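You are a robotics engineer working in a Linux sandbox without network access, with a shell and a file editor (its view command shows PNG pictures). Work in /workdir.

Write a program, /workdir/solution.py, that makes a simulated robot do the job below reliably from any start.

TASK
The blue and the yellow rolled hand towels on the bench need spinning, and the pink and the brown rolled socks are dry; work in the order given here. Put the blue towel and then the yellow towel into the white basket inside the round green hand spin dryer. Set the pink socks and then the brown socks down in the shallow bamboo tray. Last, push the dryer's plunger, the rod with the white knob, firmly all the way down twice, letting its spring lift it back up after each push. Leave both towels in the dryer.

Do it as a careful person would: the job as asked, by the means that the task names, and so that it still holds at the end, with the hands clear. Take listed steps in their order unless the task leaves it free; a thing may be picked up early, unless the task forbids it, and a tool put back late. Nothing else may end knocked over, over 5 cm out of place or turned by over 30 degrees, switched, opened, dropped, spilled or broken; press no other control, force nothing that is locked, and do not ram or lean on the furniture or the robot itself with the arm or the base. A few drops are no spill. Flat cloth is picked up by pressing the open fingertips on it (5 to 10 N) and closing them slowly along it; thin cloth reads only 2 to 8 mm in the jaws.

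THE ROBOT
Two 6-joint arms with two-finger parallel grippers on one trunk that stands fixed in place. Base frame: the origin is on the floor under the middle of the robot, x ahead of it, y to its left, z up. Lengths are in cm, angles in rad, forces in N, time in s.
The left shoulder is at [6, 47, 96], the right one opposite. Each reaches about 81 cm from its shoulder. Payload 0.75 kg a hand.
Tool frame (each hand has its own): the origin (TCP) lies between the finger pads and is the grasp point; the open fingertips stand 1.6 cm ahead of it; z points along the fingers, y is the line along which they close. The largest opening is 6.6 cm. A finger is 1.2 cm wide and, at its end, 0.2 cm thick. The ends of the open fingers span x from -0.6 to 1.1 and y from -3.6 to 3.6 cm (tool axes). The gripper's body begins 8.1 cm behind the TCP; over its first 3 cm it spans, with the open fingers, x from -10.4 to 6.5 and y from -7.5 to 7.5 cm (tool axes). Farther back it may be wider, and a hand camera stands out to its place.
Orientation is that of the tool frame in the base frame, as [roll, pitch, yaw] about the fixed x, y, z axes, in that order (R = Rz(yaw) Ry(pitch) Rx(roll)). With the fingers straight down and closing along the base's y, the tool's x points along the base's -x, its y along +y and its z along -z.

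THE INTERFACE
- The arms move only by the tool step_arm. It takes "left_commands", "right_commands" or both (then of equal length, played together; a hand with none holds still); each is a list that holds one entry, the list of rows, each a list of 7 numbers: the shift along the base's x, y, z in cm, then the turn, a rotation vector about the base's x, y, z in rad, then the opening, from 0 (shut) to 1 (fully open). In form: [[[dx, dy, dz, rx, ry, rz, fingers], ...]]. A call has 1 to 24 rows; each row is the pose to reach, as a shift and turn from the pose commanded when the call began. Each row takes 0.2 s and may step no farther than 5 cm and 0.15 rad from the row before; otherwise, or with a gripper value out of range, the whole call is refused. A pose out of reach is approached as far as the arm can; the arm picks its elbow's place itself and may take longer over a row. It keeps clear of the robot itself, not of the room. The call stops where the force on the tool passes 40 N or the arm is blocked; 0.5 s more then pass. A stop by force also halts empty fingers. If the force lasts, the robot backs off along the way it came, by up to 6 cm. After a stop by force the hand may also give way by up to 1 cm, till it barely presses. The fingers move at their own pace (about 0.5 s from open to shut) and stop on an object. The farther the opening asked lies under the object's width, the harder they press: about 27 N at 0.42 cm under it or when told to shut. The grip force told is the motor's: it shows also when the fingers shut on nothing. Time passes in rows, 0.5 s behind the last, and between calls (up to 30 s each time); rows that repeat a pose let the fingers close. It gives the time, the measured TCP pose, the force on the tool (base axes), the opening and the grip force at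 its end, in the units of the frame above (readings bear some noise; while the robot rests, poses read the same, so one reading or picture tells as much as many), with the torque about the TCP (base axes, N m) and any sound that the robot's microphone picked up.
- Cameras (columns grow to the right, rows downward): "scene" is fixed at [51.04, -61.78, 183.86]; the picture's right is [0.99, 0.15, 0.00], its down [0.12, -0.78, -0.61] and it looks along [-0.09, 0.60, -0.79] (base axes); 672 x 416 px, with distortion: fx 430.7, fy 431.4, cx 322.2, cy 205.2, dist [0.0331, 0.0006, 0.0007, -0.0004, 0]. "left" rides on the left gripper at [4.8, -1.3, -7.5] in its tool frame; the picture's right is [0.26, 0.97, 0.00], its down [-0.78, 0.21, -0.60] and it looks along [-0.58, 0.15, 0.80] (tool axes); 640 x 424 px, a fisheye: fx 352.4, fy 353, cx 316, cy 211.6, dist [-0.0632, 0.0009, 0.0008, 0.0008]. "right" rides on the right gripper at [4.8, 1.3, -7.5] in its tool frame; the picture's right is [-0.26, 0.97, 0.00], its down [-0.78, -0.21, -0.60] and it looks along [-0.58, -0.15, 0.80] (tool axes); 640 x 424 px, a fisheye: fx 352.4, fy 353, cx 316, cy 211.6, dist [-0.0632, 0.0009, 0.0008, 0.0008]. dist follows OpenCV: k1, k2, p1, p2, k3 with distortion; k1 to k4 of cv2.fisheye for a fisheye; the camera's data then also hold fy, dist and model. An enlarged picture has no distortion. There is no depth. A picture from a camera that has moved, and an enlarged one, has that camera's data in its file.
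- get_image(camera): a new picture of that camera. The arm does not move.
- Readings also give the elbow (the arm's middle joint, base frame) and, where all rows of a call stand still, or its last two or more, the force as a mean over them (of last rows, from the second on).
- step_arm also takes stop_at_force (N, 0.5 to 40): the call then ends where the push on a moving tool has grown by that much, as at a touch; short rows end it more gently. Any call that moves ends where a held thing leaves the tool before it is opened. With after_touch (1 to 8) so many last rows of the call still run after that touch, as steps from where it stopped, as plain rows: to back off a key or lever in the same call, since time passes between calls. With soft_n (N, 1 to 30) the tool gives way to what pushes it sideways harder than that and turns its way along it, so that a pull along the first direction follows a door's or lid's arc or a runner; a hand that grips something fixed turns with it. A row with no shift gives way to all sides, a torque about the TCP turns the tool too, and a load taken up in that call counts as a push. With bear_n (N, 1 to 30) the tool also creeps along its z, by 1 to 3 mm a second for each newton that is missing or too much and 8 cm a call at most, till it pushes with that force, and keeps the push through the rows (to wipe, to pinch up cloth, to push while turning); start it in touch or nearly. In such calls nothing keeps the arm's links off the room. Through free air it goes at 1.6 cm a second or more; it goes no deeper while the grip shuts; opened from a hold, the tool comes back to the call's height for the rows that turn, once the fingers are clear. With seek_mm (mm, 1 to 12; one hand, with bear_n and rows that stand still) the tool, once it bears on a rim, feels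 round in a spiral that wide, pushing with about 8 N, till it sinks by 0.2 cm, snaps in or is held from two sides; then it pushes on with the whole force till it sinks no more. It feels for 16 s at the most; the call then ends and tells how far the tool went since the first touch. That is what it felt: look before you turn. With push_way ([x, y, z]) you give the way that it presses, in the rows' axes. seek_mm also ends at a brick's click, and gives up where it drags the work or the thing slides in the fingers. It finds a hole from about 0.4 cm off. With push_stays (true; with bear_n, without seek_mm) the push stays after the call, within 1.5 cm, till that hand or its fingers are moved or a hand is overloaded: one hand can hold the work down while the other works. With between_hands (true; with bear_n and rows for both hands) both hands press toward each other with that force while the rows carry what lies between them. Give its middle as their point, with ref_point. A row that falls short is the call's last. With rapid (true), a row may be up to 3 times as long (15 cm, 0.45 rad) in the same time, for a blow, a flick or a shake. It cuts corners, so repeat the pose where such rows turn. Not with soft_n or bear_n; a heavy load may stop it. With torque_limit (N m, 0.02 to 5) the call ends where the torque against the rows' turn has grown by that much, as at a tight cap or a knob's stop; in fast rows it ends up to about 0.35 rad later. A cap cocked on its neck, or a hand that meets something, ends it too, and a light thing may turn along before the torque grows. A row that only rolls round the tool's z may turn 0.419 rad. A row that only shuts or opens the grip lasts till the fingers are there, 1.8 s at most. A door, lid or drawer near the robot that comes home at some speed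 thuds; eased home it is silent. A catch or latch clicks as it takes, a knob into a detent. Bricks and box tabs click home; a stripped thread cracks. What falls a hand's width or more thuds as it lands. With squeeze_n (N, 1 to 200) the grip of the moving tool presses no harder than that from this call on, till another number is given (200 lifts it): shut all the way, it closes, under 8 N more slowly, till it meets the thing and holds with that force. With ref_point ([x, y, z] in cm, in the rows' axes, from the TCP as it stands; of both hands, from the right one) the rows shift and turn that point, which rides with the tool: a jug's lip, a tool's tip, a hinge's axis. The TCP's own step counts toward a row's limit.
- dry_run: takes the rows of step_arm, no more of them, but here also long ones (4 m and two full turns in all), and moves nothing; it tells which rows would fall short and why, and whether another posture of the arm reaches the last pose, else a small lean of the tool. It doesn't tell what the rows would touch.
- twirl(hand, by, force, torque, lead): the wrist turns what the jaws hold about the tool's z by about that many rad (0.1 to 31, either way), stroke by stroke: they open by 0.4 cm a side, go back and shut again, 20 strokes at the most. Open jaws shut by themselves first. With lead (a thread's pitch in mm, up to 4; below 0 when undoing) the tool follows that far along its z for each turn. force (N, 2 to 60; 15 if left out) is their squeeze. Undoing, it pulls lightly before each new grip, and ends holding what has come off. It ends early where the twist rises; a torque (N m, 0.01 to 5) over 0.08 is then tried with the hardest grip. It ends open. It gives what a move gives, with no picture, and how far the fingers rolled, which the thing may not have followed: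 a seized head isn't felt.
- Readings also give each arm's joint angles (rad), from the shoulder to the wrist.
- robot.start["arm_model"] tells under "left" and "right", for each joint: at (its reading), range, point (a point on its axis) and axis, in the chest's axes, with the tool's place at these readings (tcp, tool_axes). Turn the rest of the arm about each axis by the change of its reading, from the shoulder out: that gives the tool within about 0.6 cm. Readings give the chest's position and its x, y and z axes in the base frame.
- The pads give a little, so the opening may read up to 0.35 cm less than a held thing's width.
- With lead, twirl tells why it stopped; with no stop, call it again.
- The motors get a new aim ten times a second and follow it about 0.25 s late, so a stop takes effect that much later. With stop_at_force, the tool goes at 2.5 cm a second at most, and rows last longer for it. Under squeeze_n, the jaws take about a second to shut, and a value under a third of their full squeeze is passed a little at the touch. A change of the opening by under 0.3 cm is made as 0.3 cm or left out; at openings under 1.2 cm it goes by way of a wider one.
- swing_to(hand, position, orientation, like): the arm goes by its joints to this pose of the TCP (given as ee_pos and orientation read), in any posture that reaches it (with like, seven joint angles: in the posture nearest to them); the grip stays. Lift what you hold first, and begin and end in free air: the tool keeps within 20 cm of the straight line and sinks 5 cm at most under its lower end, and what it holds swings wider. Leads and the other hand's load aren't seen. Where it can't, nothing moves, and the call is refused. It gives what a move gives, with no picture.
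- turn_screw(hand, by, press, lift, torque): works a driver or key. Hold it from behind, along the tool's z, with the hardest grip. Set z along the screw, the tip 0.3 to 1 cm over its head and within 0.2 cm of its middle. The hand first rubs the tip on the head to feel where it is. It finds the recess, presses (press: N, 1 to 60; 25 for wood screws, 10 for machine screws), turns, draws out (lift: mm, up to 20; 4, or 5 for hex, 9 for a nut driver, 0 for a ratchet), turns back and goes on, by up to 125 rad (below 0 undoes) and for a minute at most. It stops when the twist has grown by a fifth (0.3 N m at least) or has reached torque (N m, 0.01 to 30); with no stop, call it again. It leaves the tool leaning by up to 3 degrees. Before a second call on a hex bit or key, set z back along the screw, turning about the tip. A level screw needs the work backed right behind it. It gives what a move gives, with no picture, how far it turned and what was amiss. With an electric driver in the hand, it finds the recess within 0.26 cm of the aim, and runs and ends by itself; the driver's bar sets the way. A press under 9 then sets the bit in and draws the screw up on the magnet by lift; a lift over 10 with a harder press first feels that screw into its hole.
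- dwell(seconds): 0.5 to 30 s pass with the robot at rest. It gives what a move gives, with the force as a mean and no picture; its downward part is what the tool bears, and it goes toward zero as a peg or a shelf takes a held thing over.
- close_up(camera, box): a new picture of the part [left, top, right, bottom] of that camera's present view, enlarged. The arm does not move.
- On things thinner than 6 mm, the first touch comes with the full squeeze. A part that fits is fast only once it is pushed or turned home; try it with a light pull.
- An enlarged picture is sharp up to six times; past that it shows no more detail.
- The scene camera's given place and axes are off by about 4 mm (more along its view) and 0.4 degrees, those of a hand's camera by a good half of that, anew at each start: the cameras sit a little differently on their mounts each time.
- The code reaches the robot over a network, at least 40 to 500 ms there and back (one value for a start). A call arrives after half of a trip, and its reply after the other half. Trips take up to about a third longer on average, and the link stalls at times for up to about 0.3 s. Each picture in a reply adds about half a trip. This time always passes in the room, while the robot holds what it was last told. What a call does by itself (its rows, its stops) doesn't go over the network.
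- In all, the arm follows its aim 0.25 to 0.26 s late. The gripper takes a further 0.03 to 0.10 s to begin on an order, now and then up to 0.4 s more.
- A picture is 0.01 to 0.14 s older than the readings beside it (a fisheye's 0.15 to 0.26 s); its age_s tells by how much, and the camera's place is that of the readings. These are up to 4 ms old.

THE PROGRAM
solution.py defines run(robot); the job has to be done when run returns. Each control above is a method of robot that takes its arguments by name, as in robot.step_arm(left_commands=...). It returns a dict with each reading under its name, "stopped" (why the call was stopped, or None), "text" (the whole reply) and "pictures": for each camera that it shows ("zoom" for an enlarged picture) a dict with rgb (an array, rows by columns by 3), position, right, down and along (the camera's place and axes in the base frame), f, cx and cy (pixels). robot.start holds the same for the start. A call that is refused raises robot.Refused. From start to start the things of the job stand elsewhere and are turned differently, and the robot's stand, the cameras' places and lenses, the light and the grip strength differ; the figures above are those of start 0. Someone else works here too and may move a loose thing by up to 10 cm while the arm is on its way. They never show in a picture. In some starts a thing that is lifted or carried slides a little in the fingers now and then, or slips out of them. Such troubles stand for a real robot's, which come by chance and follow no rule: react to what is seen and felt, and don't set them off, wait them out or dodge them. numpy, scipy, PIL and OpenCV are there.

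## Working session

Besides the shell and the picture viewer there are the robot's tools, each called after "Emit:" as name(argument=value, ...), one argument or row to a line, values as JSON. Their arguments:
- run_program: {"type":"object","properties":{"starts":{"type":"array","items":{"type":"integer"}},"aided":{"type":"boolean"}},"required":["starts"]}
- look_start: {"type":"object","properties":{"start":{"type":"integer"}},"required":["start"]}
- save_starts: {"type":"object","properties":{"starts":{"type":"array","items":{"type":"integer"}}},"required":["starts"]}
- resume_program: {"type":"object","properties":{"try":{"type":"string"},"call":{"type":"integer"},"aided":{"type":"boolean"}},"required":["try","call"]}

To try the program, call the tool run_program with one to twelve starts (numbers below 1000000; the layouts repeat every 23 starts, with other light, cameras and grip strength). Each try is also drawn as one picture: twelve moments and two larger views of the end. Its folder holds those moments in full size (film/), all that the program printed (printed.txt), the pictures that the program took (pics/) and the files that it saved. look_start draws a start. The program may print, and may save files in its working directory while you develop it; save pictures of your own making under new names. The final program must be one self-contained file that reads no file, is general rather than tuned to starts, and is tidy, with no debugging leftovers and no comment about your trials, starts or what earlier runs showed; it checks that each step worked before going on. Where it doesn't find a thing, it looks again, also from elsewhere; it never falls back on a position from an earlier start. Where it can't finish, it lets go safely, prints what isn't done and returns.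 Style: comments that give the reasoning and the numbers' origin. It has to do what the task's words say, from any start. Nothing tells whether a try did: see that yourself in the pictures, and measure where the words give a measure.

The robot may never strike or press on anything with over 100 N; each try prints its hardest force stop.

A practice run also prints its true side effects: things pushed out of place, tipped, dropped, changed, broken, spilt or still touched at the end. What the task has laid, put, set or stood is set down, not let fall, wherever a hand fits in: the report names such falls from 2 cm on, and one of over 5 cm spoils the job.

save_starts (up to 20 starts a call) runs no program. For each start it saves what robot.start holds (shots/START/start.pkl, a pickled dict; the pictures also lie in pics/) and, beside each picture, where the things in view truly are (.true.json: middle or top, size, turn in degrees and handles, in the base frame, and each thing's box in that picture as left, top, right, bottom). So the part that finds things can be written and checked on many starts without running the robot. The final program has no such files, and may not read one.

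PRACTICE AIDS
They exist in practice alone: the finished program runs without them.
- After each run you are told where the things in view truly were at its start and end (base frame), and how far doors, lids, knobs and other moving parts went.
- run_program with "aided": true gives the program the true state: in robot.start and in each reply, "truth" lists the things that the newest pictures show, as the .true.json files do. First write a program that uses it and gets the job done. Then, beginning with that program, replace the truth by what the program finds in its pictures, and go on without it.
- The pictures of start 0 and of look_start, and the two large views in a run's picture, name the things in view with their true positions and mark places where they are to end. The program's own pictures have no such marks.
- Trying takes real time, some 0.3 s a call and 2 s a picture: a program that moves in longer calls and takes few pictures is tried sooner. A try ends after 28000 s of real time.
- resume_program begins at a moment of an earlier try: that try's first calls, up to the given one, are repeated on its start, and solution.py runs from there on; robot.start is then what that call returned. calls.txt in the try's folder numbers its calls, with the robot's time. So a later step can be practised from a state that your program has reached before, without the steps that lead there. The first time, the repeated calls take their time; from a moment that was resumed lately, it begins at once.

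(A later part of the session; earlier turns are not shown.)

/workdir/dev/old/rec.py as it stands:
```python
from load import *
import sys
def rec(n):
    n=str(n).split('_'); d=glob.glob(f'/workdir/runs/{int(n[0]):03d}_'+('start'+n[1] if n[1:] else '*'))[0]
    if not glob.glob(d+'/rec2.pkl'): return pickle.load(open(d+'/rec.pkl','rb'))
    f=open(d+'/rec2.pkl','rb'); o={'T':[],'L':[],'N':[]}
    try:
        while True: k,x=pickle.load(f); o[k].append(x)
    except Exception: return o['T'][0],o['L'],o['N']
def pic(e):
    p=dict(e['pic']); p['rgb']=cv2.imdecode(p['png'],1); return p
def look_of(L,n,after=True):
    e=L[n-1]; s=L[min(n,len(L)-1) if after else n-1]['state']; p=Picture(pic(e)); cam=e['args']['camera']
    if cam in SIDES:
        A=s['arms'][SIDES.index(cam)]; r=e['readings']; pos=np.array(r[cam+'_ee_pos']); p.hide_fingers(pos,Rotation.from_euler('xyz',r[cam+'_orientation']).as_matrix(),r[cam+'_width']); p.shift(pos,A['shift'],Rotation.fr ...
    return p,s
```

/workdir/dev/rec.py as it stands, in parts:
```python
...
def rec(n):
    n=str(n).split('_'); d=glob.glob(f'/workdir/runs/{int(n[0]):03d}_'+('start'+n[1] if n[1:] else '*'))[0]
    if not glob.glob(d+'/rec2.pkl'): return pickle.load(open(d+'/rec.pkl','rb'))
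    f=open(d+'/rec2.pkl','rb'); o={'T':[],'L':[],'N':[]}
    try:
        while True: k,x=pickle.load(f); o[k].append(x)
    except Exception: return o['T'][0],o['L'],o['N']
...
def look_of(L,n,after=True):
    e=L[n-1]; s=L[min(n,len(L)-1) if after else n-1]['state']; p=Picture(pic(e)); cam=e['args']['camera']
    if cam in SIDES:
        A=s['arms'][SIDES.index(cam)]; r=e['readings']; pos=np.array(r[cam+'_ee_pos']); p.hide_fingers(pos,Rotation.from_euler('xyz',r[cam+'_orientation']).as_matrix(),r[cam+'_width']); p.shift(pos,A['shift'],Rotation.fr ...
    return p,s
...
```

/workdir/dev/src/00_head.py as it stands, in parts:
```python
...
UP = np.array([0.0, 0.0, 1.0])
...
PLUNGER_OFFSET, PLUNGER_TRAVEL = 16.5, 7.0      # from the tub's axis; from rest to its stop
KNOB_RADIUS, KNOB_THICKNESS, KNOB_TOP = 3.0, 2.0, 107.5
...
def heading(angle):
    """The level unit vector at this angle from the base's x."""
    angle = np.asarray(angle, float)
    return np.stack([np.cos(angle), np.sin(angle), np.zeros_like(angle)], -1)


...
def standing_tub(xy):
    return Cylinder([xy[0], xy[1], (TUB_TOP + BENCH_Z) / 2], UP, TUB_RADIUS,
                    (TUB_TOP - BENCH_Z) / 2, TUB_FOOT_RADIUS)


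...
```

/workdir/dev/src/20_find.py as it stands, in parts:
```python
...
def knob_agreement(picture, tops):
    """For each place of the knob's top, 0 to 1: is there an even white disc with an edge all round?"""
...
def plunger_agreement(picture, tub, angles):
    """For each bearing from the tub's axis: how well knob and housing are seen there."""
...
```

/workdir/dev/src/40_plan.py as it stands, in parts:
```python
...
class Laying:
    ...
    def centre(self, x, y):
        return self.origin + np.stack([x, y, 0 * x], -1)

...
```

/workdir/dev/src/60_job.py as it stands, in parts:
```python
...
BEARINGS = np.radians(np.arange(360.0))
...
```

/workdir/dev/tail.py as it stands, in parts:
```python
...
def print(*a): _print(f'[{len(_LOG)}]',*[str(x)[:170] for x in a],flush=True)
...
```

Emit:
run_program(
  starts=[89,74,70,71,72,73,75,76,77,78],
  aided=true,
)

```text
start 89: the program ran to its end; ended at 334 s after 145 calls; force stops 0; side effects: none; picture: runs/016_start89/film.png
truly, at the start (base frame, cm): rolled hand towel middle [40.0, -13.0, 87.1], turned -90.0 degrees; hand spin dryer middle [43.4, -41.0, 95.0], turned 91.0 degrees; rolled hand towel middle [68.7, -14.6, 87.1], turned -2.0 degrees; rolled sock pair middle [37.7, -1.6, 87.7], turned 70.0 degrees; bamboo tray top [57.0, 10.0, 85.4], turned -90.0 degrees; rolled sock pair middle [44.8, 22.5, 87.7], turned -173.0 degrees; spinner plunger middle [43.2, -25.8, 105.5], slid to -0.0 (shut 0.0, open 7.0); hand spinner basket middle [43.4, -42.3, 94.7], turned to -0.0 degrees (shut 0.0, open 360.0)
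truly, at the end (base frame, cm): rolled hand towel middle [40.5, -37.4, 92.1]; hand spin dryer middle [43.4, -41.0, 95.0], turned 91.0 degrees; rolled hand towel middle [46.4, -47.0, 92.1]; rolled sock pair middle [57.9, 14.6, 88.3]; bamboo tray top [57.0, 10.0, 85.4], turned -90.0 degrees; rolled sock pair middle [58.0, 5.7, 88.3]; spinner plunger middle [43.2, -25.8, 105.5], slid to -0.0 (shut 0.0, open 7.0); hand spinner basket middle [43.4, -42.3, 94.7], turned to 36929.4 degrees (shut 0.0, open 360.0)
truly, parts that move: spinner plunger slides from 0 (shut) to 70 (open) mm: -0 at the start, -0 to 70 on the way, -0 at the end; hand spinner basket turns from 0 (shut) to 360 (open) degrees: -0 at the start, -12.6 to 36929.4 on the way, 36929.4 at the end; ultrasonic cleaner start button slides from 0 (shut) to 3 (open) mm: -0 at the start, -0 to -0 on the way, -0 at the end; hot towel cabinet switch turns from -10 (shut) to 10 (open) degrees: -10 at the start, -10 to -10 on the way, -10 at the end; ultrasonic cleaner lid turns from 0 (shut) to 105 (open) degrees: -0 at the start, -0 to -0 on the way, -0 at the end; hot towel cabinet door turns from 0 (shut) to 100 (open) degrees: 0 at the start, 0 to 0 on the way, 0 at the end
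[145] Done.

start 74: the program ran to its end; ended at 245 s after 130 calls; force stops 1, the hardest at 40 N; side effects: none; picture: runs/016_start74/film.png
truly, at the start (base frame, cm): rolled hand towel middle [38.0, -10.0, 87.1], turned 77.0 degrees; hand spin dryer middle [45.5, -36.3, 95.0], turned -90.0 degrees; rolled hand towel middle [65.1, -17.4, 87.1], turned 26.0 degrees; rolled sock pair middle [42.8, 6.3, 87.7], turned 161.0 degrees; bamboo tray top [57.0, 10.0, 85.4], turned -90.0 degrees; rolled sock pair middle [35.1, 20.7, 87.7], turned 90.0 degrees; spinner plunger middle [45.5, -51.5, 105.5], slid to -0.0 (shut 0.0, open 7.0); hand spinner basket middle [45.5, -35.0, 94.7], turned to -0.0 degrees (shut 0.0, open 360.0)
truly, at the end (base frame, cm): rolled hand towel middle [40.9, -37.4, 92.1]; hand spin dryer middle [45.5, -36.3, 95.0], turned -90.0 degrees; rolled hand towel middle [49.7, -31.9, 92.1]; rolled sock pair middle [58.1, 13.5, 88.3]; bamboo tray top [57.0, 10.0, 85.4], turned -90.0 degrees; rolled sock pair middle [58.3, 3.6, 88.3]; spinner plunger middle [45.5, -51.5, 105.5], slid to -0.0 (shut 0.0, open 7.0); hand spinner basket middle [45.5, -35.0, 94.7], turned to 31648.3 degrees (shut 0.0, open 360.0)
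truly, parts that move: spinner plunger slides from 0 (shut) to 70 (open) mm: -0 at the start, -0 to 70 on the way, -0 at the end; hand spinner basket turns from 0 (shut) to 360 (open) degrees: -0 at the start, -1.4 to 31648.3 on the way, 31648.3 at the end; ultrasonic cleaner start button slides from 0 (shut) to 3 (open) mm: -0 at the start, -0 to -0 on the way, -0 at the end; hot towel cabinet switch turns from -10 (shut) to 10 (open) degrees: -10 at the start, -10 to -10 on the way, -10 at the end; hot towel cabinet door turns from 0 (shut) to 100 (open) degrees: 0 at the start, 0 to 0 on the way, 0 at the end; ultrasonic cleaner lid turns from 0 (shut) to 105 (open) degrees: -0 at the start, -0 to -0 on the way, -0 at the end
[130] Done.

start 70: the program ran to its end; ended at 257 s after 140 calls; force stops 0; side effects: none; picture: runs/016_start70/film.png
truly, at the start (base frame, cm): rolled hand towel middle [40.6, 5.3, 87.1], turned -159.0 degrees; hand spin dryer middle [50.5, -21.3, 95.0], turned -90.0 degrees; rolled hand towel middle [59.5, 10.5, 87.1], turned -88.0 degrees; rolled sock pair middle [48.7, 21.0, 87.7], turned -10.0 degrees; bamboo tray top [62.0, 25.0, 85.4], turned -90.0 degrees; rolled sock pair middle [43.2, 32.5, 87.7], turned -155.0 degrees; spinner plunger middle [50.5, -36.5, 105.5], slid to -0.0 (shut 0.0, open 7.0); hand spinner basket middle [50.5, -20.0, 94.7], turned to -0.0 degrees (shut 0.0, open 360.0)
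truly, at the end (base frame, cm): rolled hand towel middle [52.4, -24.9, 92.1]; hand spin dryer middle [50.5, -21.3, 95.0], turned -90.0 degrees; rolled hand towel middle [47.9, -15.5, 92.1]; rolled sock pair middle [63.0, 27.3, 88.3]; bamboo tray top [62.0, 24.9, 85.4], turned -90.0 degrees; rolled sock pair middle [63.2, 18.8, 88.3]; spinner plunger middle [50.5, -36.5, 105.5], slid to -0.0 (shut 0.0, open 7.0); hand spinner basket middle [50.5, -20.0, 94.7], turned to 32923.6 degrees (shut 0.0, open 360.0)
truly, parts that move: spinner plunger slides from 0 (shut) to 70 (open) mm: -0 at the start, -0 to 70 on the way, -0 at the end; hand spinner basket turns from 0 (shut) to 360 (open) degrees: -0 at the start, -0 to 32923.6 on the way, 32923.6 at the end; ultrasonic cleaner start button slides from 0 (shut) to 3 (open) mm: -0 at the start, -0 to -0 on the way, -0 at the end; hot towel cabinet switch turns from -10 (shut) to 10 (open) degrees: -10 at the start, -10 to -10 on the way, -10 at the end; hot towel cabinet door turns from 0 (shut) to 100 (open) degrees: 0 at the start, 0 to 0 on the way, 0 at the end
[140] Done.

start 71: the program ran to its end; ended at 300 s after 136 calls; force stops 2, the hardest at 40 N; side effects: none; picture: runs/016_start71/film.png
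truly, at the start (base frame, cm): rolled hand towel middle [31.2, 7.9, 87.1], turned 45.0 degrees; hand spin dryer middle [40.5, -21.3, 95.0], turned -90.0 degrees; rolled hand towel middle [61.8, 2.8, 87.1], turned -126.0 degrees; rolled sock pair middle [33.3, 23.5, 87.7], turned -80.0 degrees; bamboo tray top [52.0, 25.0, 85.4], turned -90.0 degrees; rolled sock pair middle [31.8, 36.6, 87.7], turned -165.0 degrees; spinner plunger middle [40.5, -36.5, 105.5], slid to -0.0 (shut 0.0, open 7.0); hand spinner basket middle [40.5, -20.0, 94.7], turned to -0.0 degrees (shut 0.0, open 360.0); bamboo tray middle [52.0, 25.0, 85.9], turned -90.0 degrees
truly, at the end (base frame, cm): rolled hand towel middle [44.1, -23.9, 92.1]; hand spin dryer middle [40.5, -21.3, 95.0], turned -90.0 degrees; rolled hand towel middle [37.7, -15.6, 92.1]; rolled sock pair middle [52.0, 28.6, 88.3]; bamboo tray top [52.0, 25.0, 85.4], turned -90.0 degrees; rolled sock pair middle [52.5, 21.5, 88.3]; spinner plunger middle [40.5, -36.5, 105.5], slid to -0.0 (shut 0.0, open 7.0); hand spinner basket middle [40.5, -20.0, 94.7], turned to 33387.2 degrees (shut 0.0, open 360.0); bamboo tray middle [52.0, 25.0, 85.9], turned -90.0 degrees
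truly, parts that move: spinner plunger slides from 0 (shut) to 70 (open) mm: -0 at the start, -0 to 70 on the way, -0 at the end; hand spinner basket turns from 0 (shut) to 360 (open) degrees: -0 at the start, -0.5 to 33387.2 on the way, 33387.2 at the end; ultrasonic cleaner start button slides from 0 (shut) to 3 (open) mm: -0 at the start, -0 to -0 on the way, -0 at the end; hot towel cabinet door turns from 0 (shut) to 100 (open) degrees: 0 at the start, 0 to 0 on the way, 0 at the end; hot towel cabinet switch turns from -10 (shut) to 10 (open) degrees: -10 at the start, -10 to -10 on the way, -10 at the end; ultrasonic cleaner lid turns from 0 (shut) to 105 (open) degrees: -0 at the start, -0 to -0 on the way, -0 at the end
[67] deliver pink: the pink roll lies otherwise than planned
[136] Done.

start 72: the program ran to its end; ended at 309 s after 153 calls; force stops 2, the hardest at 40 N; side effects: none; picture: runs/016_start72/film.png
truly, at the start (base frame, cm): rolled hand towel middle [41.7, 14.0, 87.1], turned -132.0 degrees; hand spin dryer middle [47.5, -21.4, 95.0], turned -86.0 degrees; rolled hand towel middle [61.4, 9.6, 87.1], turned 43.0 degrees; rolled sock pair middle [48.6, 26.3, 87.7], turned -92.0 degrees; bamboo tray top [62.0, 35.0, 85.4], turned -90.0 degrees; rolled sock pair middle [43.4, 39.4, 87.7], turned 8.0 degrees; spinner plunger middle [48.6, -36.6, 105.5], slid to -0.0 (shut 0.0, open 7.0); hand spinner basket middle [47.4, -20.1, 94.7], turned to -0.0 degrees (shut 0.0, open 360.0); wristwatch middle [50.0, -70.0, 85.5], turned 0.0 degrees
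truly, at the end (base frame, cm): rolled hand towel middle [41.7, -19.7, 92.1]; hand spin dryer middle [47.3, -20.9, 95.0], turned -85.0 degrees; rolled hand towel middle [52.2, -19.2, 92.1]; rolled sock pair middle [62.5, 38.5, 88.3]; bamboo tray top [62.0, 35.0, 85.4], turned -90.0 degrees; rolled sock pair middle [62.1, 30.8, 88.3]; spinner plunger middle [48.7, -36.1, 105.5], slid to -0.0 (shut 0.0, open 7.0); hand spinner basket middle [47.2, -19.6, 94.7], turned to 34110.1 degrees (shut 0.0, open 360.0); wristwatch middle [50.0, -70.0, 85.5], turned 0.0 degrees
truly, parts that move: spinner plunger slides from 0 (shut) to 70 (open) mm: -0 at the start, -0 to 70 on the way, -0 at the end; hand spinner basket turns from 0 (shut) to 360 (open) degrees: -0 at the start, -6.6 to 34110.1 on the way, 34110.1 at the end; hot towel cabinet door turns from 0 (shut) to 100 (open) degrees: 0 at the start, 0 to 0 on the way, 0 at the end; ultrasonic cleaner start button slides from 0 (shut) to 3 (open) mm: -0 at the start, -0 to -0 on the way, -0 at the end; hot towel cabinet switch turns from -10 (shut) to 10 (open) degrees: -10 at the start, -10 to -10 on the way, -10 at the end; ultrasonic cleaner lid turns from 0 (shut) to 105 (open) degrees: -0 at the start, -0 to -0 on the way, -0 at the end
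[153] Done.

start 73: the program ran to its end; ended at 240 s after 131 calls; force stops 2, the hardest at 40 N; side effects: none; picture: runs/016_start73/film.png
truly, at the start (base frame, cm): rolled hand towel middle [36.9, 6.8, 87.1], turned 110.0 degrees; hand spin dryer middle [40.5, -21.3, 95.0], turned -90.0 degrees; rolled hand towel middle [59.3, 6.6, 87.1], turned 63.0 degrees; rolled sock pair middle [32.2, 17.3, 87.7], turned -39.0 degrees; bamboo tray top [52.0, 25.0, 85.4], turned -90.0 degrees; rolled sock pair middle [34.2, 37.7, 87.7], turned 124.0 degrees; spinner plunger middle [40.5, -36.5, 105.5], slid to -0.0 (shut 0.0, open 7.0); hand spinner basket middle [40.5, -20.0, 94.7], turned to -0.0 degrees (shut 0.0, open 360.0); bamboo tray middle [52.0, 25.0, 85.9], turned -90.0 degrees
truly, at the end (base frame, cm): rolled hand towel middle [36.5, -16.7, 92.1]; hand spin dryer middle [40.5, -21.3, 95.0], turned -90.0 degrees; rolled hand towel middle [40.2, -25.4, 92.1]; rolled sock pair middle [52.7, 20.3, 88.3]; bamboo tray top [52.0, 25.0, 85.4], turned -90.0 degrees; rolled sock pair middle [51.7, 27.2, 88.3]; spinner plunger middle [40.5, -36.5, 105.5], slid to -0.0 (shut 0.0, open 7.0); hand spinner basket middle [40.5, -20.0, 94.7], turned to 31171.0 degrees (shut 0.0, open 360.0); bamboo tray middle [52.0, 25.0, 85.9], turned -90.0 degrees
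truly, parts that move: spinner plunger slides from 0 (shut) to 70 (open) mm: -0 at the start, -0 to 68.6 on the way, -0 at the end; hand spinner basket turns from 0 (shut) to 360 (open) degrees: -0 at the start, -0.6 to 31171 on the way, 31171 at the end; hot towel cabinet switch turns from -10 (shut) to 10 (open) degrees: -10 at the start, -10 to -10 on the way, -10 at the end; ultrasonic cleaner start button slides from 0 (shut) to 3 (open) mm: -0 at the start, -0 to -0 on the way, -0 at the end; hot towel cabinet door turns from 0 (shut) to 100 (open) degrees: 0 at the start, 0 to 0 on the way, 0 at the end; ultrasonic cleaner lid turns from 0 (shut) to 105 (open) degrees: -0 at the start, -0 to -0 on the way, -0 at the end
[131] Done.

start 75: the program ran to its end; ended at 265 s after 129 calls; force stops 2, the hardest at 40 N; side effects: none; picture: runs/016_start75/film.png
truly, at the start (base frame, cm): rolled hand towel middle [31.1, 7.1, 87.1], turned 13.0 degrees; hand spin dryer middle [40.5, -21.3, 95.0], turned -90.0 degrees; rolled hand towel middle [51.8, 8.2, 87.1], turned 58.0 degrees; rolled sock pair middle [33.4, 22.1, 87.7], turned 129.0 degrees; bamboo tray top [52.0, 25.0, 85.4], turned -90.0 degrees; rolled sock pair middle [33.1, 34.5, 87.7], turned -102.0 degrees; spinner plunger middle [40.5, -36.5, 105.5], slid to -0.0 (shut 0.0, open 7.0); hand spinner basket middle [40.5, -20.0, 94.7], turned to -0.0 degrees (shut 0.0, open 360.0); bamboo tray middle [52.0, 25.0, 85.9], turned -90.0 degrees
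truly, at the end (base frame, cm): rolled hand towel middle [37.1, -24.5, 92.1]; hand spin dryer middle [40.5, -21.3, 95.0], turned -90.0 degrees; rolled hand towel middle [44.9, -17.2, 92.1]; rolled sock pair middle [52.1, 28.1, 88.3]; bamboo tray top [52.0, 25.0, 85.4], turned -90.0 degrees; rolled sock pair middle [51.9, 20.3, 88.3]; spinner plunger middle [40.5, -36.5, 105.5], slid to -0.0 (shut 0.0, open 7.0); hand spinner basket middle [40.5, -20.0, 94.7], turned to 32506.3 degrees (shut 0.0, open 360.0); bamboo tray middle [52.0, 25.0, 85.9], turned -90.0 degrees
truly, parts that move: spinner plunger slides from 0 (shut) to 70 (open) mm: -0 at the start, -0 to 70 on the way, -0 at the end; hand spinner basket turns from 0 (shut) to 360 (open) degrees: -0 at the start, -0.6 to 32506.3 on the way, 32506.3 at the end; ultrasonic cleaner start button slides from 0 (shut) to 3 (open) mm: -0 at the start, -0 to -0 on the way, -0 at the end; hot towel cabinet door turns from 0 (shut) to 100 (open) degrees: 0 at the start, 0 to 0 on the way, 0 at the end; hot towel cabinet switch turns from -10 (shut) to 10 (open) degrees: -10 at the start, -10 to -10 on the way, -10 at the end; hair drawer slides from 0 (shut) to 384 (open) mm: 0 at the start, 0 to 0 on the way, 0 at the end; ultrasonic cleaner lid turns from 0 (shut) to 105 (open) degrees: -0 at the start, -0 to -0 on the way, -0 at the end; bath tablets drawer slides from 0 (shut) to 384 (open) mm: 0 at the start, 0 to 0 on the way, 0 at the end
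[129] Done.

start 76: the program ran to its end; ended at 245 s after 150 calls; force stops 0; side effects: none; picture: runs/016_start76/film.png
truly, at the start (base frame, cm): rolled hand towel middle [42.2, -0.1, 87.1], turned 135.0 degrees; hand spin dryer middle [45.5, -26.3, 95.0], turned -90.0 degrees; rolled hand towel middle [57.1, 4.4, 87.1], turned 82.0 degrees; rolled sock pair middle [38.0, 19.8, 87.7], turned -89.0 degrees; bamboo tray top [57.0, 20.0, 85.4], turned -90.0 degrees; rolled sock pair middle [37.5, 30.6, 87.7], turned -41.0 degrees; spinner plunger middle [45.5, -41.5, 105.5], slid to -0.0 (shut 0.0, open 7.0); hand spinner basket middle [45.5, -25.0, 94.7], turned to -0.0 degrees (shut 0.0, open 360.0)
truly, at the end (base frame, cm): rolled hand towel middle [43.9, -21.6, 92.1]; hand spin dryer middle [45.5, -26.3, 95.0], turned -90.0 degrees; rolled sock pair middle [57.5, 24.2, 88.3]; bamboo tray top [57.0, 20.0, 85.4], turned -90.0 degrees; rolled sock pair middle [57.0, 16.3, 88.3]; spinner plunger middle [45.5, -41.5, 105.5], slid to -0.0 (shut 0.0, open 7.0); hand spinner basket middle [45.5, -25.0, 94.7], turned to 5.4 degrees (shut 0.0, open 360.0)
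truly, parts that move: spinner plunger slides from 0 (shut) to 70 (open) mm: -0 at the start, -0 to -0 on the way, -0 at the end; hand spinner basket turns from 0 (shut) to 360 (open) degrees: -0 at the start, -0 to 5.5 on the way, 5.4 at the end; hot towel cabinet switch turns from -10 (shut) to 10 (open) degrees: -10 at the start, -10 to -10 on the way, -10 at the end; ultrasonic cleaner start button slides from 0 (shut) to 3 (open) mm: -0 at the start, -0 to -0 on the way, -0 at the end; hot towel cabinet door turns from 0 (shut) to 100 (open) degrees: 0 at the start, 0 to 0 on the way, 0 at the end; ultrasonic cleaner lid turns from 0 (shut) to 105 (open) degrees: -0 at the start, -0 to -0 on the way, -0 at the end
[32] deliver yellow: the yellow roll lies otherwise than planned
[113] pump : the plunger's knob isn't seen at its rest
[119] pump : the plunger's knob isn't seen at its rest
[125] pump : the plunger's knob isn't seen at its rest
[131] pump : the plunger's knob isn't seen at its rest
[137] pump : the plunger's knob isn't seen at its rest
[143] pump : the plunger's knob isn't seen at its rest
[149] pump : the plunger's knob isn't seen at its rest
[150] Not done: the plunger's two pushes (0 made).

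start 77: the program ran to its end; ended at 254 s after 131 calls; force stops 0; side effects: none; picture: runs/016_start77/film.png
truly, at the start (base frame, cm): rolled hand towel middle [33.9, 4.2, 87.1], turned -77.0 degrees; hand spin dryer middle [40.5, -21.3, 95.0], turned -90.0 degrees; rolled hand towel middle [52.0, 6.0, 87.1], turned -159.0 degrees; rolled sock pair middle [33.9, 14.4, 87.7], turned -94.0 degrees; bamboo tray top [52.0, 25.0, 85.4], turned -90.0 degrees; rolled sock pair middle [38.6, 24.6, 87.7], turned -20.0 degrees; spinner plunger middle [40.5, -36.5, 105.5], slid to -0.0 (shut 0.0, open 7.0); hand spinner basket middle [40.5, -20.0, 94.7], turned to -0.0 degrees (shut 0.0, open 360.0); bamboo tray middle [52.0, 25.0, 85.9], turned -90.0 degrees
truly, at the end (base frame, cm): rolled hand towel middle [35.5, -22.7, 92.1]; hand spin dryer middle [40.5, -21.3, 95.0], turned -90.0 degrees; rolled hand towel middle [44.2, -16.3, 92.1]; rolled sock pair middle [52.8, 19.6, 88.3]; bamboo tray top [52.0, 25.0, 85.4], turned -90.0 degrees; rolled sock pair middle [52.2, 27.9, 88.3]; spinner plunger middle [40.5, -36.5, 105.5], slid to -0.0 (shut 0.0, open 7.0); hand spinner basket middle [40.5, -20.0, 94.7], turned to 30573.6 degrees (shut 0.0, open 360.0); bamboo tray middle [52.0, 25.0, 85.9], turned -90.0 degrees
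truly, parts that move: spinner plunger slides from 0 (shut) to 70 (open) mm: -0 at the start, -0 to 70 on the way, -0 at the end; hand spinner basket turns from 0 (shut) to 360 (open) degrees: -0 at the start, -0.3 to 30573.6 on the way, 30573.6 at the end; ultrasonic cleaner start button slides from 0 (shut) to 3 (open) mm: -0 at the start, -0 to -0 on the way, -0 at the end; hot towel cabinet door turns from 0 (shut) to 100 (open) degrees: 0 at the start, 0 to 0 on the way, 0 at the end; hot towel cabinet switch turns from -10 (shut) to 10 (open) degrees: -10 at the start, -10 to -10 on the way, -10 at the end; ultrasonic cleaner lid turns from 0 (shut) to 105 (open) degrees: -0 at the start, -0 to -0 on the way, -0 at the end
[131] Done.

start 78: the program ran to its end; ended at 235 s after 111 calls; force stops 2, the hardest at 40 N; side effects: none; picture: runs/016_start78/film.png
truly, at the start (base frame, cm): rolled hand towel middle [34.5, -5.1, 87.1], turned 91.0 degrees; hand spin dryer middle [40.5, -31.3, 95.0], turned -90.0 degrees; rolled hand towel middle [54.1, -4.1, 87.1], turned 120.0 degrees; rolled sock pair middle [37.2, 6.0, 87.7], turned 91.0 degrees; bamboo tray top [52.0, 15.0, 85.4], turned -90.0 degrees; rolled sock pair middle [38.1, 17.9, 87.7], turned -62.0 degrees; spinner plunger middle [40.5, -46.5, 105.5], slid to -0.0 (shut 0.0, open 7.0); hand spinner basket middle [40.5, -30.0, 94.7], turned to -0.0 degrees (shut 0.0, open 360.0)
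truly, at the end (base frame, cm): rolled hand towel middle [36.0, -33.3, 92.1]; hand spin dryer middle [40.6, -31.3, 95.0], turned -90.0 degrees; rolled hand towel middle [42.1, -25.0, 92.1]; rolled sock pair middle [52.4, 10.7, 88.3]; bamboo tray top [52.0, 15.0, 85.4], turned -90.0 degrees; rolled sock pair middle [52.2, 17.8, 88.3]; spinner plunger middle [40.7, -46.5, 105.5], slid to -0.0 (shut 0.0, open 7.0); hand spinner basket middle [40.6, -30.0, 94.7], turned to 32740.6 degrees (shut 0.0, open 360.0)
truly, parts that move: spinner plunger slides from 0 (shut) to 70 (open) mm: -0 at the start, -0 to 68.9 on the way, -0 at the end; hand spinner basket turns from 0 (shut) to 360 (open) degrees: -0 at the start, -0 to 32740.6 on the way, 32740.6 at the end; ultrasonic cleaner start button slides from 0 (shut) to 3 (open) mm: -0 at the start, -0 to -0 on the way, -0 at the end; hot towel cabinet switch turns from -10 (shut) to 10 (open) degrees: -10 at the start, -10 to -10 on the way, -10 at the end; hot towel cabinet door turns from 0 (shut) to 100 (open) degrees: 0 at the start, 0 to 0 on the way, 0 at the end; ultrasonic cleaner lid turns from 0 (shut) to 105 (open) degrees: -0 at the start, -0 to -0 on the way, -0 at the end
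[111] Done.
```

```bash
cd /workdir/dev; python3 r.py 16_76 108 126 | cut -c1-200; python3 v.py 16_76 2 640 113 113m 119 119m; python3 r.py 16_73 105 131 | cut -c1-200;  python3 r.py 16_78 88 111 | cut -c1-200
```

```text
108 200s inspect/look/hand_picture l shift 0.0 0.6 0.0 twist 0.6 -3.1 -1.8 pi(57.4 24.8) br(56.7 16.3) unsure= tray(56.76 20.20 1.56)
109 200s locate/glance/scene_picture
110 200s pump/glance/scene_picture
111 205s travel/go_home/travel lx10 at 30.2 47.7 116.0 w6.5 F 10 -1 7
112 207s travel/travel_to/travel rx6 at 29.6 -26.7 113.8 w6.6 F -9 -8 -10
113 207s find_knob/look/hand_picture r shift 0.0 1.5 0.0 twist -1.4 -1.9 -1.1 bl(49.0 -20.6) ye(45.8 -26.8)
114 209s _run_code/recover/set_fingers lx1 at 30.0 47.8 116.0 w6.5 F 10 -1 6
115 210s _run_code/recover/set_fingers rx1 at 29.4 -26.5 113.9 w6.6 F -7 -7 -8
116 211s _run_code/recover/move_to rx1 at 29.4 -26.5 113.9 w6.6 F -6 -6 -6
117 211s pump/glance/scene_picture
118 213s travel/travel_to/travel rx1 at 29.1 -26.6 114.0 w6.6 F -10 -7 -12
119 213s find_knob/look/hand_picture r shift -0.1 1.7 0.0 twist -0.9 -1.9 -1.0 bl(49.1 -20.6) ye(45.7 -26.8)
120 215s _run_code/recover/set_fingers lx1 at 29.9 47.8 116.0 w6.5 F 7 -0 3
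121 216s _run_code/recover/set_fingers rx1 at 29.0 -26.5 114.2 w6.6 F -6 -3 -6
122 217s _run_code/recover/move_to rx1 at 29.0 -26.5 114.2 w6.6 F -5 -2 -5
123 217s pump/glance/scene_picture
124 219s travel/travel_to/travel rx1 at 29.4 -26.7 114.0 w6.6 F -8 -6 -10
125 219s find_knob/look/hand_picture r shift -0.1 1.7 0.0 twist -0.8 -1.7 -1.4 bl(49.0 -20.6) ye(45.7 -26.8)
126 221s _run_code/recover/set_fingers lx1 at 29.8 47.8 116.0 w6.5 F 6 -0 2
105 200s travel/go_home/travel lx12 at 30.4 46.4 115.8 w6.5 F 10 -1 8
106 202s travel/travel_to/travel rx9 at 40.8 -37.4 113.7 w6.6 F -13 -5 -9
107 202s find_knob/look/hand_picture r shift 0.5 -2.0 0.0 twist -0.8 1.5 0.1 bl(42.6 -17.5)
108 206s pump/push_down/set_fingers rx1 at 41.6 -36.9 113.8 w1.5 F -13 -4 -10
109 207s push_down/settle_at/move_to rx4 at 40.7 -38.3 110.4 w1.5 F 16 5 10
110 211s pump/push_down/press_down rx14 at 40.6 -38.4 104.4 w1.4 F 9 2 29
111 212s pump/push_down/press_down rx2 at 40.5 -38.4 103.5 w1.4 F 10 2 31
112 213s pump/push_down/press_down rx2 at 40.6 -38.5 102.8 w1.4 F 6 2 33
113 213s pump/push_down/press_down rx1 at 40.5 -38.5 102.5 w1.5 F 5 2 35
114 214s pump/push_down/press_down rx1 at 40.5 -38.5 103.5 w1.5 F -9 -3 15 STOP
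115 217s pump/settle_at/move_to rx9 at 41.2 -37.9 112.7 w1.5 F -15 -6 -12
116 218s pump/settle_at/move_to rx3 at 40.5 -38.1 114.3 w1.5 F 2 2 -4
117 219s _run_code/pump/set_fingers rx1 at 40.6 -38.2 114.4 w6.6 F -1 0 -9
118 219s find_knob/look/hand_picture r shift 0.4 -1.7 0.0 twist -0.5 1.8 0.4 bl(47.5 -19.5)
119 223s pump/push_down/set_fingers rx1 at 40.6 -37.8 114.5 w1.7 F 4 1 -4
120 224s push_down/settle_at/move_to rx4 at 41.0 -38.2 110.1 w1.7 F 16 5 8
121 228s pump/push_down/press_down rx14 at 40.9 -38.3 104.5 w1.6 F 10 3 28
122 228s pump/push_down/press_down rx2 at 40.9 -38.3 103.5 w1.6 F 10 3 30
123 230s pump/push_down/press_down rx2 at 40.9 -38.3 102.8 w1.6 F 10 2 34
124 230s pump/push_down/press_down rx1 at 40.9 -38.3 102.4 w1.6 F 7 2 35
125 231s pump/push_down/press_down rx1 at 40.9 -38.3 103.6 w1.7 F -8 -2 15 STOP
126 234s pump/settle_at/move_to rx9 at 41.0 -37.7 112.5 w1.4 F -14 -5 -12
127 235s pump/settle_at/move_to rx3 at 40.6 -38.3 114.4 w1.4 F 1 1 -6
128 236s _run_code/pump/set_fingers rx1 at 40.6 -38.4 114.5 w6.6 F 2 2 -6
129 236s find_knob/look/hand_picture r shift 0.5 -1.7 0.0 twist -0.5 1.9 0.6 bl(47.8 -19.6)
130 236s _run_code/glance/scene_picture ye(41.7 -27.2)
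131 240s withdraw/go_home/travel rx8 at 30.7 -48.6 115.5 w6.6 F 12 1 8
88 193s travel/travel_to/travel rx4 at 41.0 -46.5 113.5 w6.6 F -14 2 -10
89 193s find_knob/look/hand_picture r shift -0.5 -0.1 0.0 twist -2.6 0.7 -2.0 bl(43.0 -29.8) ye(36.6 -33.0)
90 197s pump/push_down/set_fingers rx1 at 41.1 -46.3 113.6 w1.7 F -10 1 -6
91 199s push_down/settle_at/move_to rx4 at 39.4 -46.6 110.5 w1.4 F 16 1 9
92 203s pump/push_down/press_down rx14 at 39.2 -46.6 104.1 w1.4 F 9 1 27
93 204s pump/push_down/press_down rx2 at 39.2 -46.6 103.2 w1.4 F 8 0 28
94 205s pump/push_down/press_down rx1 at 39.2 -46.6 102.8 w1.4 F 7 0 29
95 206s pump/push_down/press_down rx1 at 39.2 -46.6 102.3 w1.4 F 6 0 32
96 207s pump/push_down/press_down rx1 at 39.2 -46.6 103.1 w1.4 F -9 -0 13 STOP
97 210s pump/settle_at/move_to rx9 at 40.2 -46.6 112.8 w1.4 F -15 -0 -12
98 212s _run_code/pump/set_fingers rx1 at 40.1 -46.7 112.9 w6.6 F -2 -1 -2
99 212s find_knob/look/hand_picture r shift -0.2 0.1 0.0 twist -2.6 -2.0 -1.7 bl(46.7 -30.5) ye(36.6 -32.9)
100 216s pump/push_down/set_fingers rx1 at 40.4 -46.5 112.9 w1.5 F 2 0 1
101 217s push_down/settle_at/move_to rx2 at 40.6 -46.5 110.5 w1.5 F 18 0 9
102 221s pump/push_down/press_down rx15 at 40.5 -46.5 104.2 w1.5 F 10 0 26
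103 222s pump/push_down/press_down rx2 at 40.5 -46.5 103.3 w1.5 F 9 -0 28
104 223s pump/push_down/press_down rx2 at 40.5 -46.5 102.8 w1.5 F 6 1 29
105 224s pump/push_down/press_down rx1 at 40.5 -46.5 102.3 w1.5 F 7 1 30
106 226s pump/push_down/press_down rx1 at 40.5 -46.5 103.2 w1.5 F -9 0 14 STOP
107 228s pump/settle_at/move_to rx9 at 40.9 -46.4 112.9 w1.5 F -15 1 -12
108 230s _run_code/pump/set_fingers rx1 at 40.9 -46.5 112.9 w6.6 F 2 -0 2
109 230s find_knob/look/hand_picture r shift -0.2 0.4 0.0 twist -3.9 -2.1 -2.6 bl(41.1 -25.4)
110 230s _run_code/glance/scene_picture bl(35.2 -32.6) ye(42.2 -25.3)
111 235s withdraw/go_home/travel rx4 at 29.7 -46.6 115.8 w6.6 F 10 -2 10
```

View /workdir/dev/a.png

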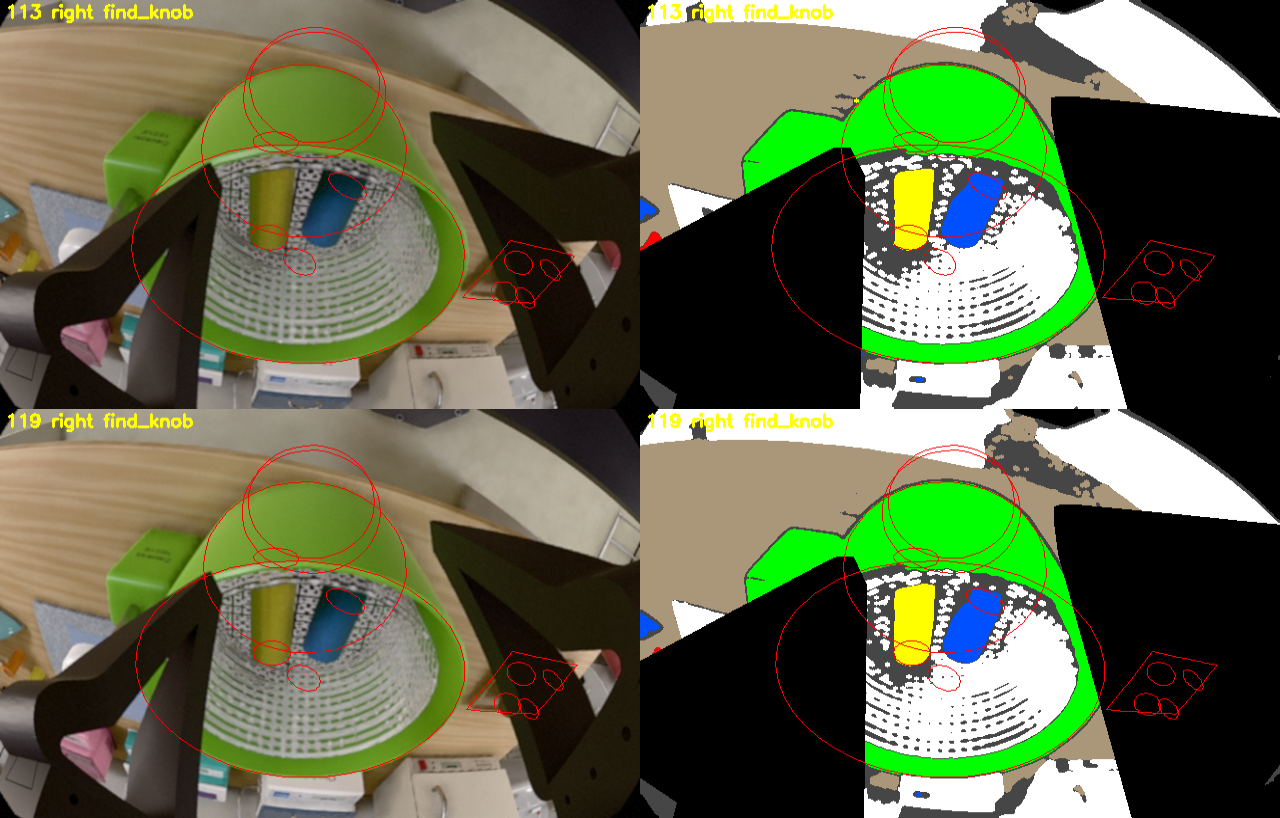

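```bash
cd /workdir/dev; python3 r.py 16_76 1 14 | cut -c1-200; cat > t31.py <<'E'
from rec import *
T0,L,N=rec(sys.argv[1])
for n in map(int,sys.argv[2:]):
    p,s=look_of(L,n); tub=standing_tub(s['tub']); v=plunger_agreement(p,tub,BEARINGS)
    feet=np.append(tub.centre[:2],0)+PLUNGER_OFFSET*heading(BEARINGS); k=knob_agreement(p,feet+UP*KNOB_TOP)
    pk=[i for i in range(360) if v[i]==v[np.arange(i-15,i+16)%360].max() and v[i]>0.05]
    print(n,'bearing now',np.degrees(s['plunger']).round(),[(i,round(v[i],2),round(k[i],2)) for i in pk])
E
python3 t31.py 16_76 1 2 3 4 5 2>&1 | tail; python3 v.py 16_76 2 700 1 2
```

```text
1 0s survey/pictures/scene_picture unsure=br,pi,ye,bl tray(56.80 21.00 1.57) tub(45.5 -23.8)
2 0s survey/glance/scene_picture bl(41.7 0.8) ye(56.8 5.2) pi(37.8 20.6) br(37.3 31.4) unsure=
3 0s locate/glance/scene_picture
4 8s travel/travel_to/travel rx6 at 37.8 -30.9 121.7 w6.6 F -16 -4 -18
5 8s inspect/look/hand_picture r shift 0.1 1.0 0.0 twist -1.1 -0.5 -1.0 bl(41.7 0.8)
6 16s travel/travel_to/travel rx13 at 40.3 0.1 95.5 w6.6 F 3 6 7
7 16s look_again/look/hand_picture r shift 0.3 1.7 0.0 twist -0.6 0.8 0.4 bl(41.9 0.8) ye(56.6 5.4)
8 18s deliver/pick/move_to rx3 at 41.4 0.2 91.5 w6.6 F 3 6 7
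9 18s look_again/look/hand_picture r shift 0.1 1.7 0.0 twist -0.3 0.3 0.3 bl(42.1 0.9) ye(56.7 5.4)
10 21s pick/settle_at/move_to rx4 at 41.9 0.7 86.9 w6.6 F -5 -6 2
11 23s deliver/pick/set_fingers rx1 at 42.0 0.8 86.9 w1.5 F -16 -19 0
12 25s deliver/pick/move_to rx6 at 40.9 -0.1 95.2 w1.4 F -1 -3 -10
13 31s travel/travel_to/travel rx18 at 45.4 -20.6 109.7 w1.4 F 23 10 10
14 31s put_down/glance/scene_picture
  File "/workdir/dev/t31.py", line 4, in <module>
    p,s=look_of(L,n); tub=standing_tub(s['tub']); v=plunger_agreement(p,tub,BEARINGS)
        ~~~~~~~^^^^^
  File "/workdir/dev/rec.py", line 13, in look_of
    e=L[n-1]; s=L[min(n,len(L)-1) if after else n-1]['state']; p=Picture(pic(e)); cam=e['args']['camera']
                                                                         ~~~^^^
  File "/workdir/dev/rec.py", line 11, in pic
    p=dict(e['pic']); p['rgb']=cv2.imdecode(p['png'],1); return p
           ~^^^^^^^
KeyError: 'pic'
```

```bash
cd /workdir/dev; python3 t31.py 16_76 1 2 3 5 2>&1 | tail; python3 v.py 16_76 2 700 1 2 5 5m
```

```text
1 bearing now 191.0 [(156, np.float64(0.32), np.float64(0.32)), (191, np.float64(0.38), np.float64(0.38)), (216, np.float64(0.09), np.float64(0.09)), (267, np.float64(0.27), np.float64(0.27)), (331, np.float64(0.05), np.float64(0.05))]
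2 bearing now 190.0 [(155, np.float64(0.28), np.float64(0.31)), (190, np.float64(0.29), np.float64(0.29)), (333, np.float64(0.06), np.float64(0.06))]
3 bearing now 190.0 [(155, np.float64(0.29), np.float64(0.31)), (190, np.float64(0.29), np.float64(0.29)), (333, np.float64(0.06), np.float64(0.06))]
5 bearing now 190.0 [(2, np.float64(0.1), np.float64(0.1)), (204, np.float64(0.41), np.float64(0.47)), (272, np.float64(0.39), np.float64(0.39)), (320, np.float64(0.3), np.float64(0.3))]
```

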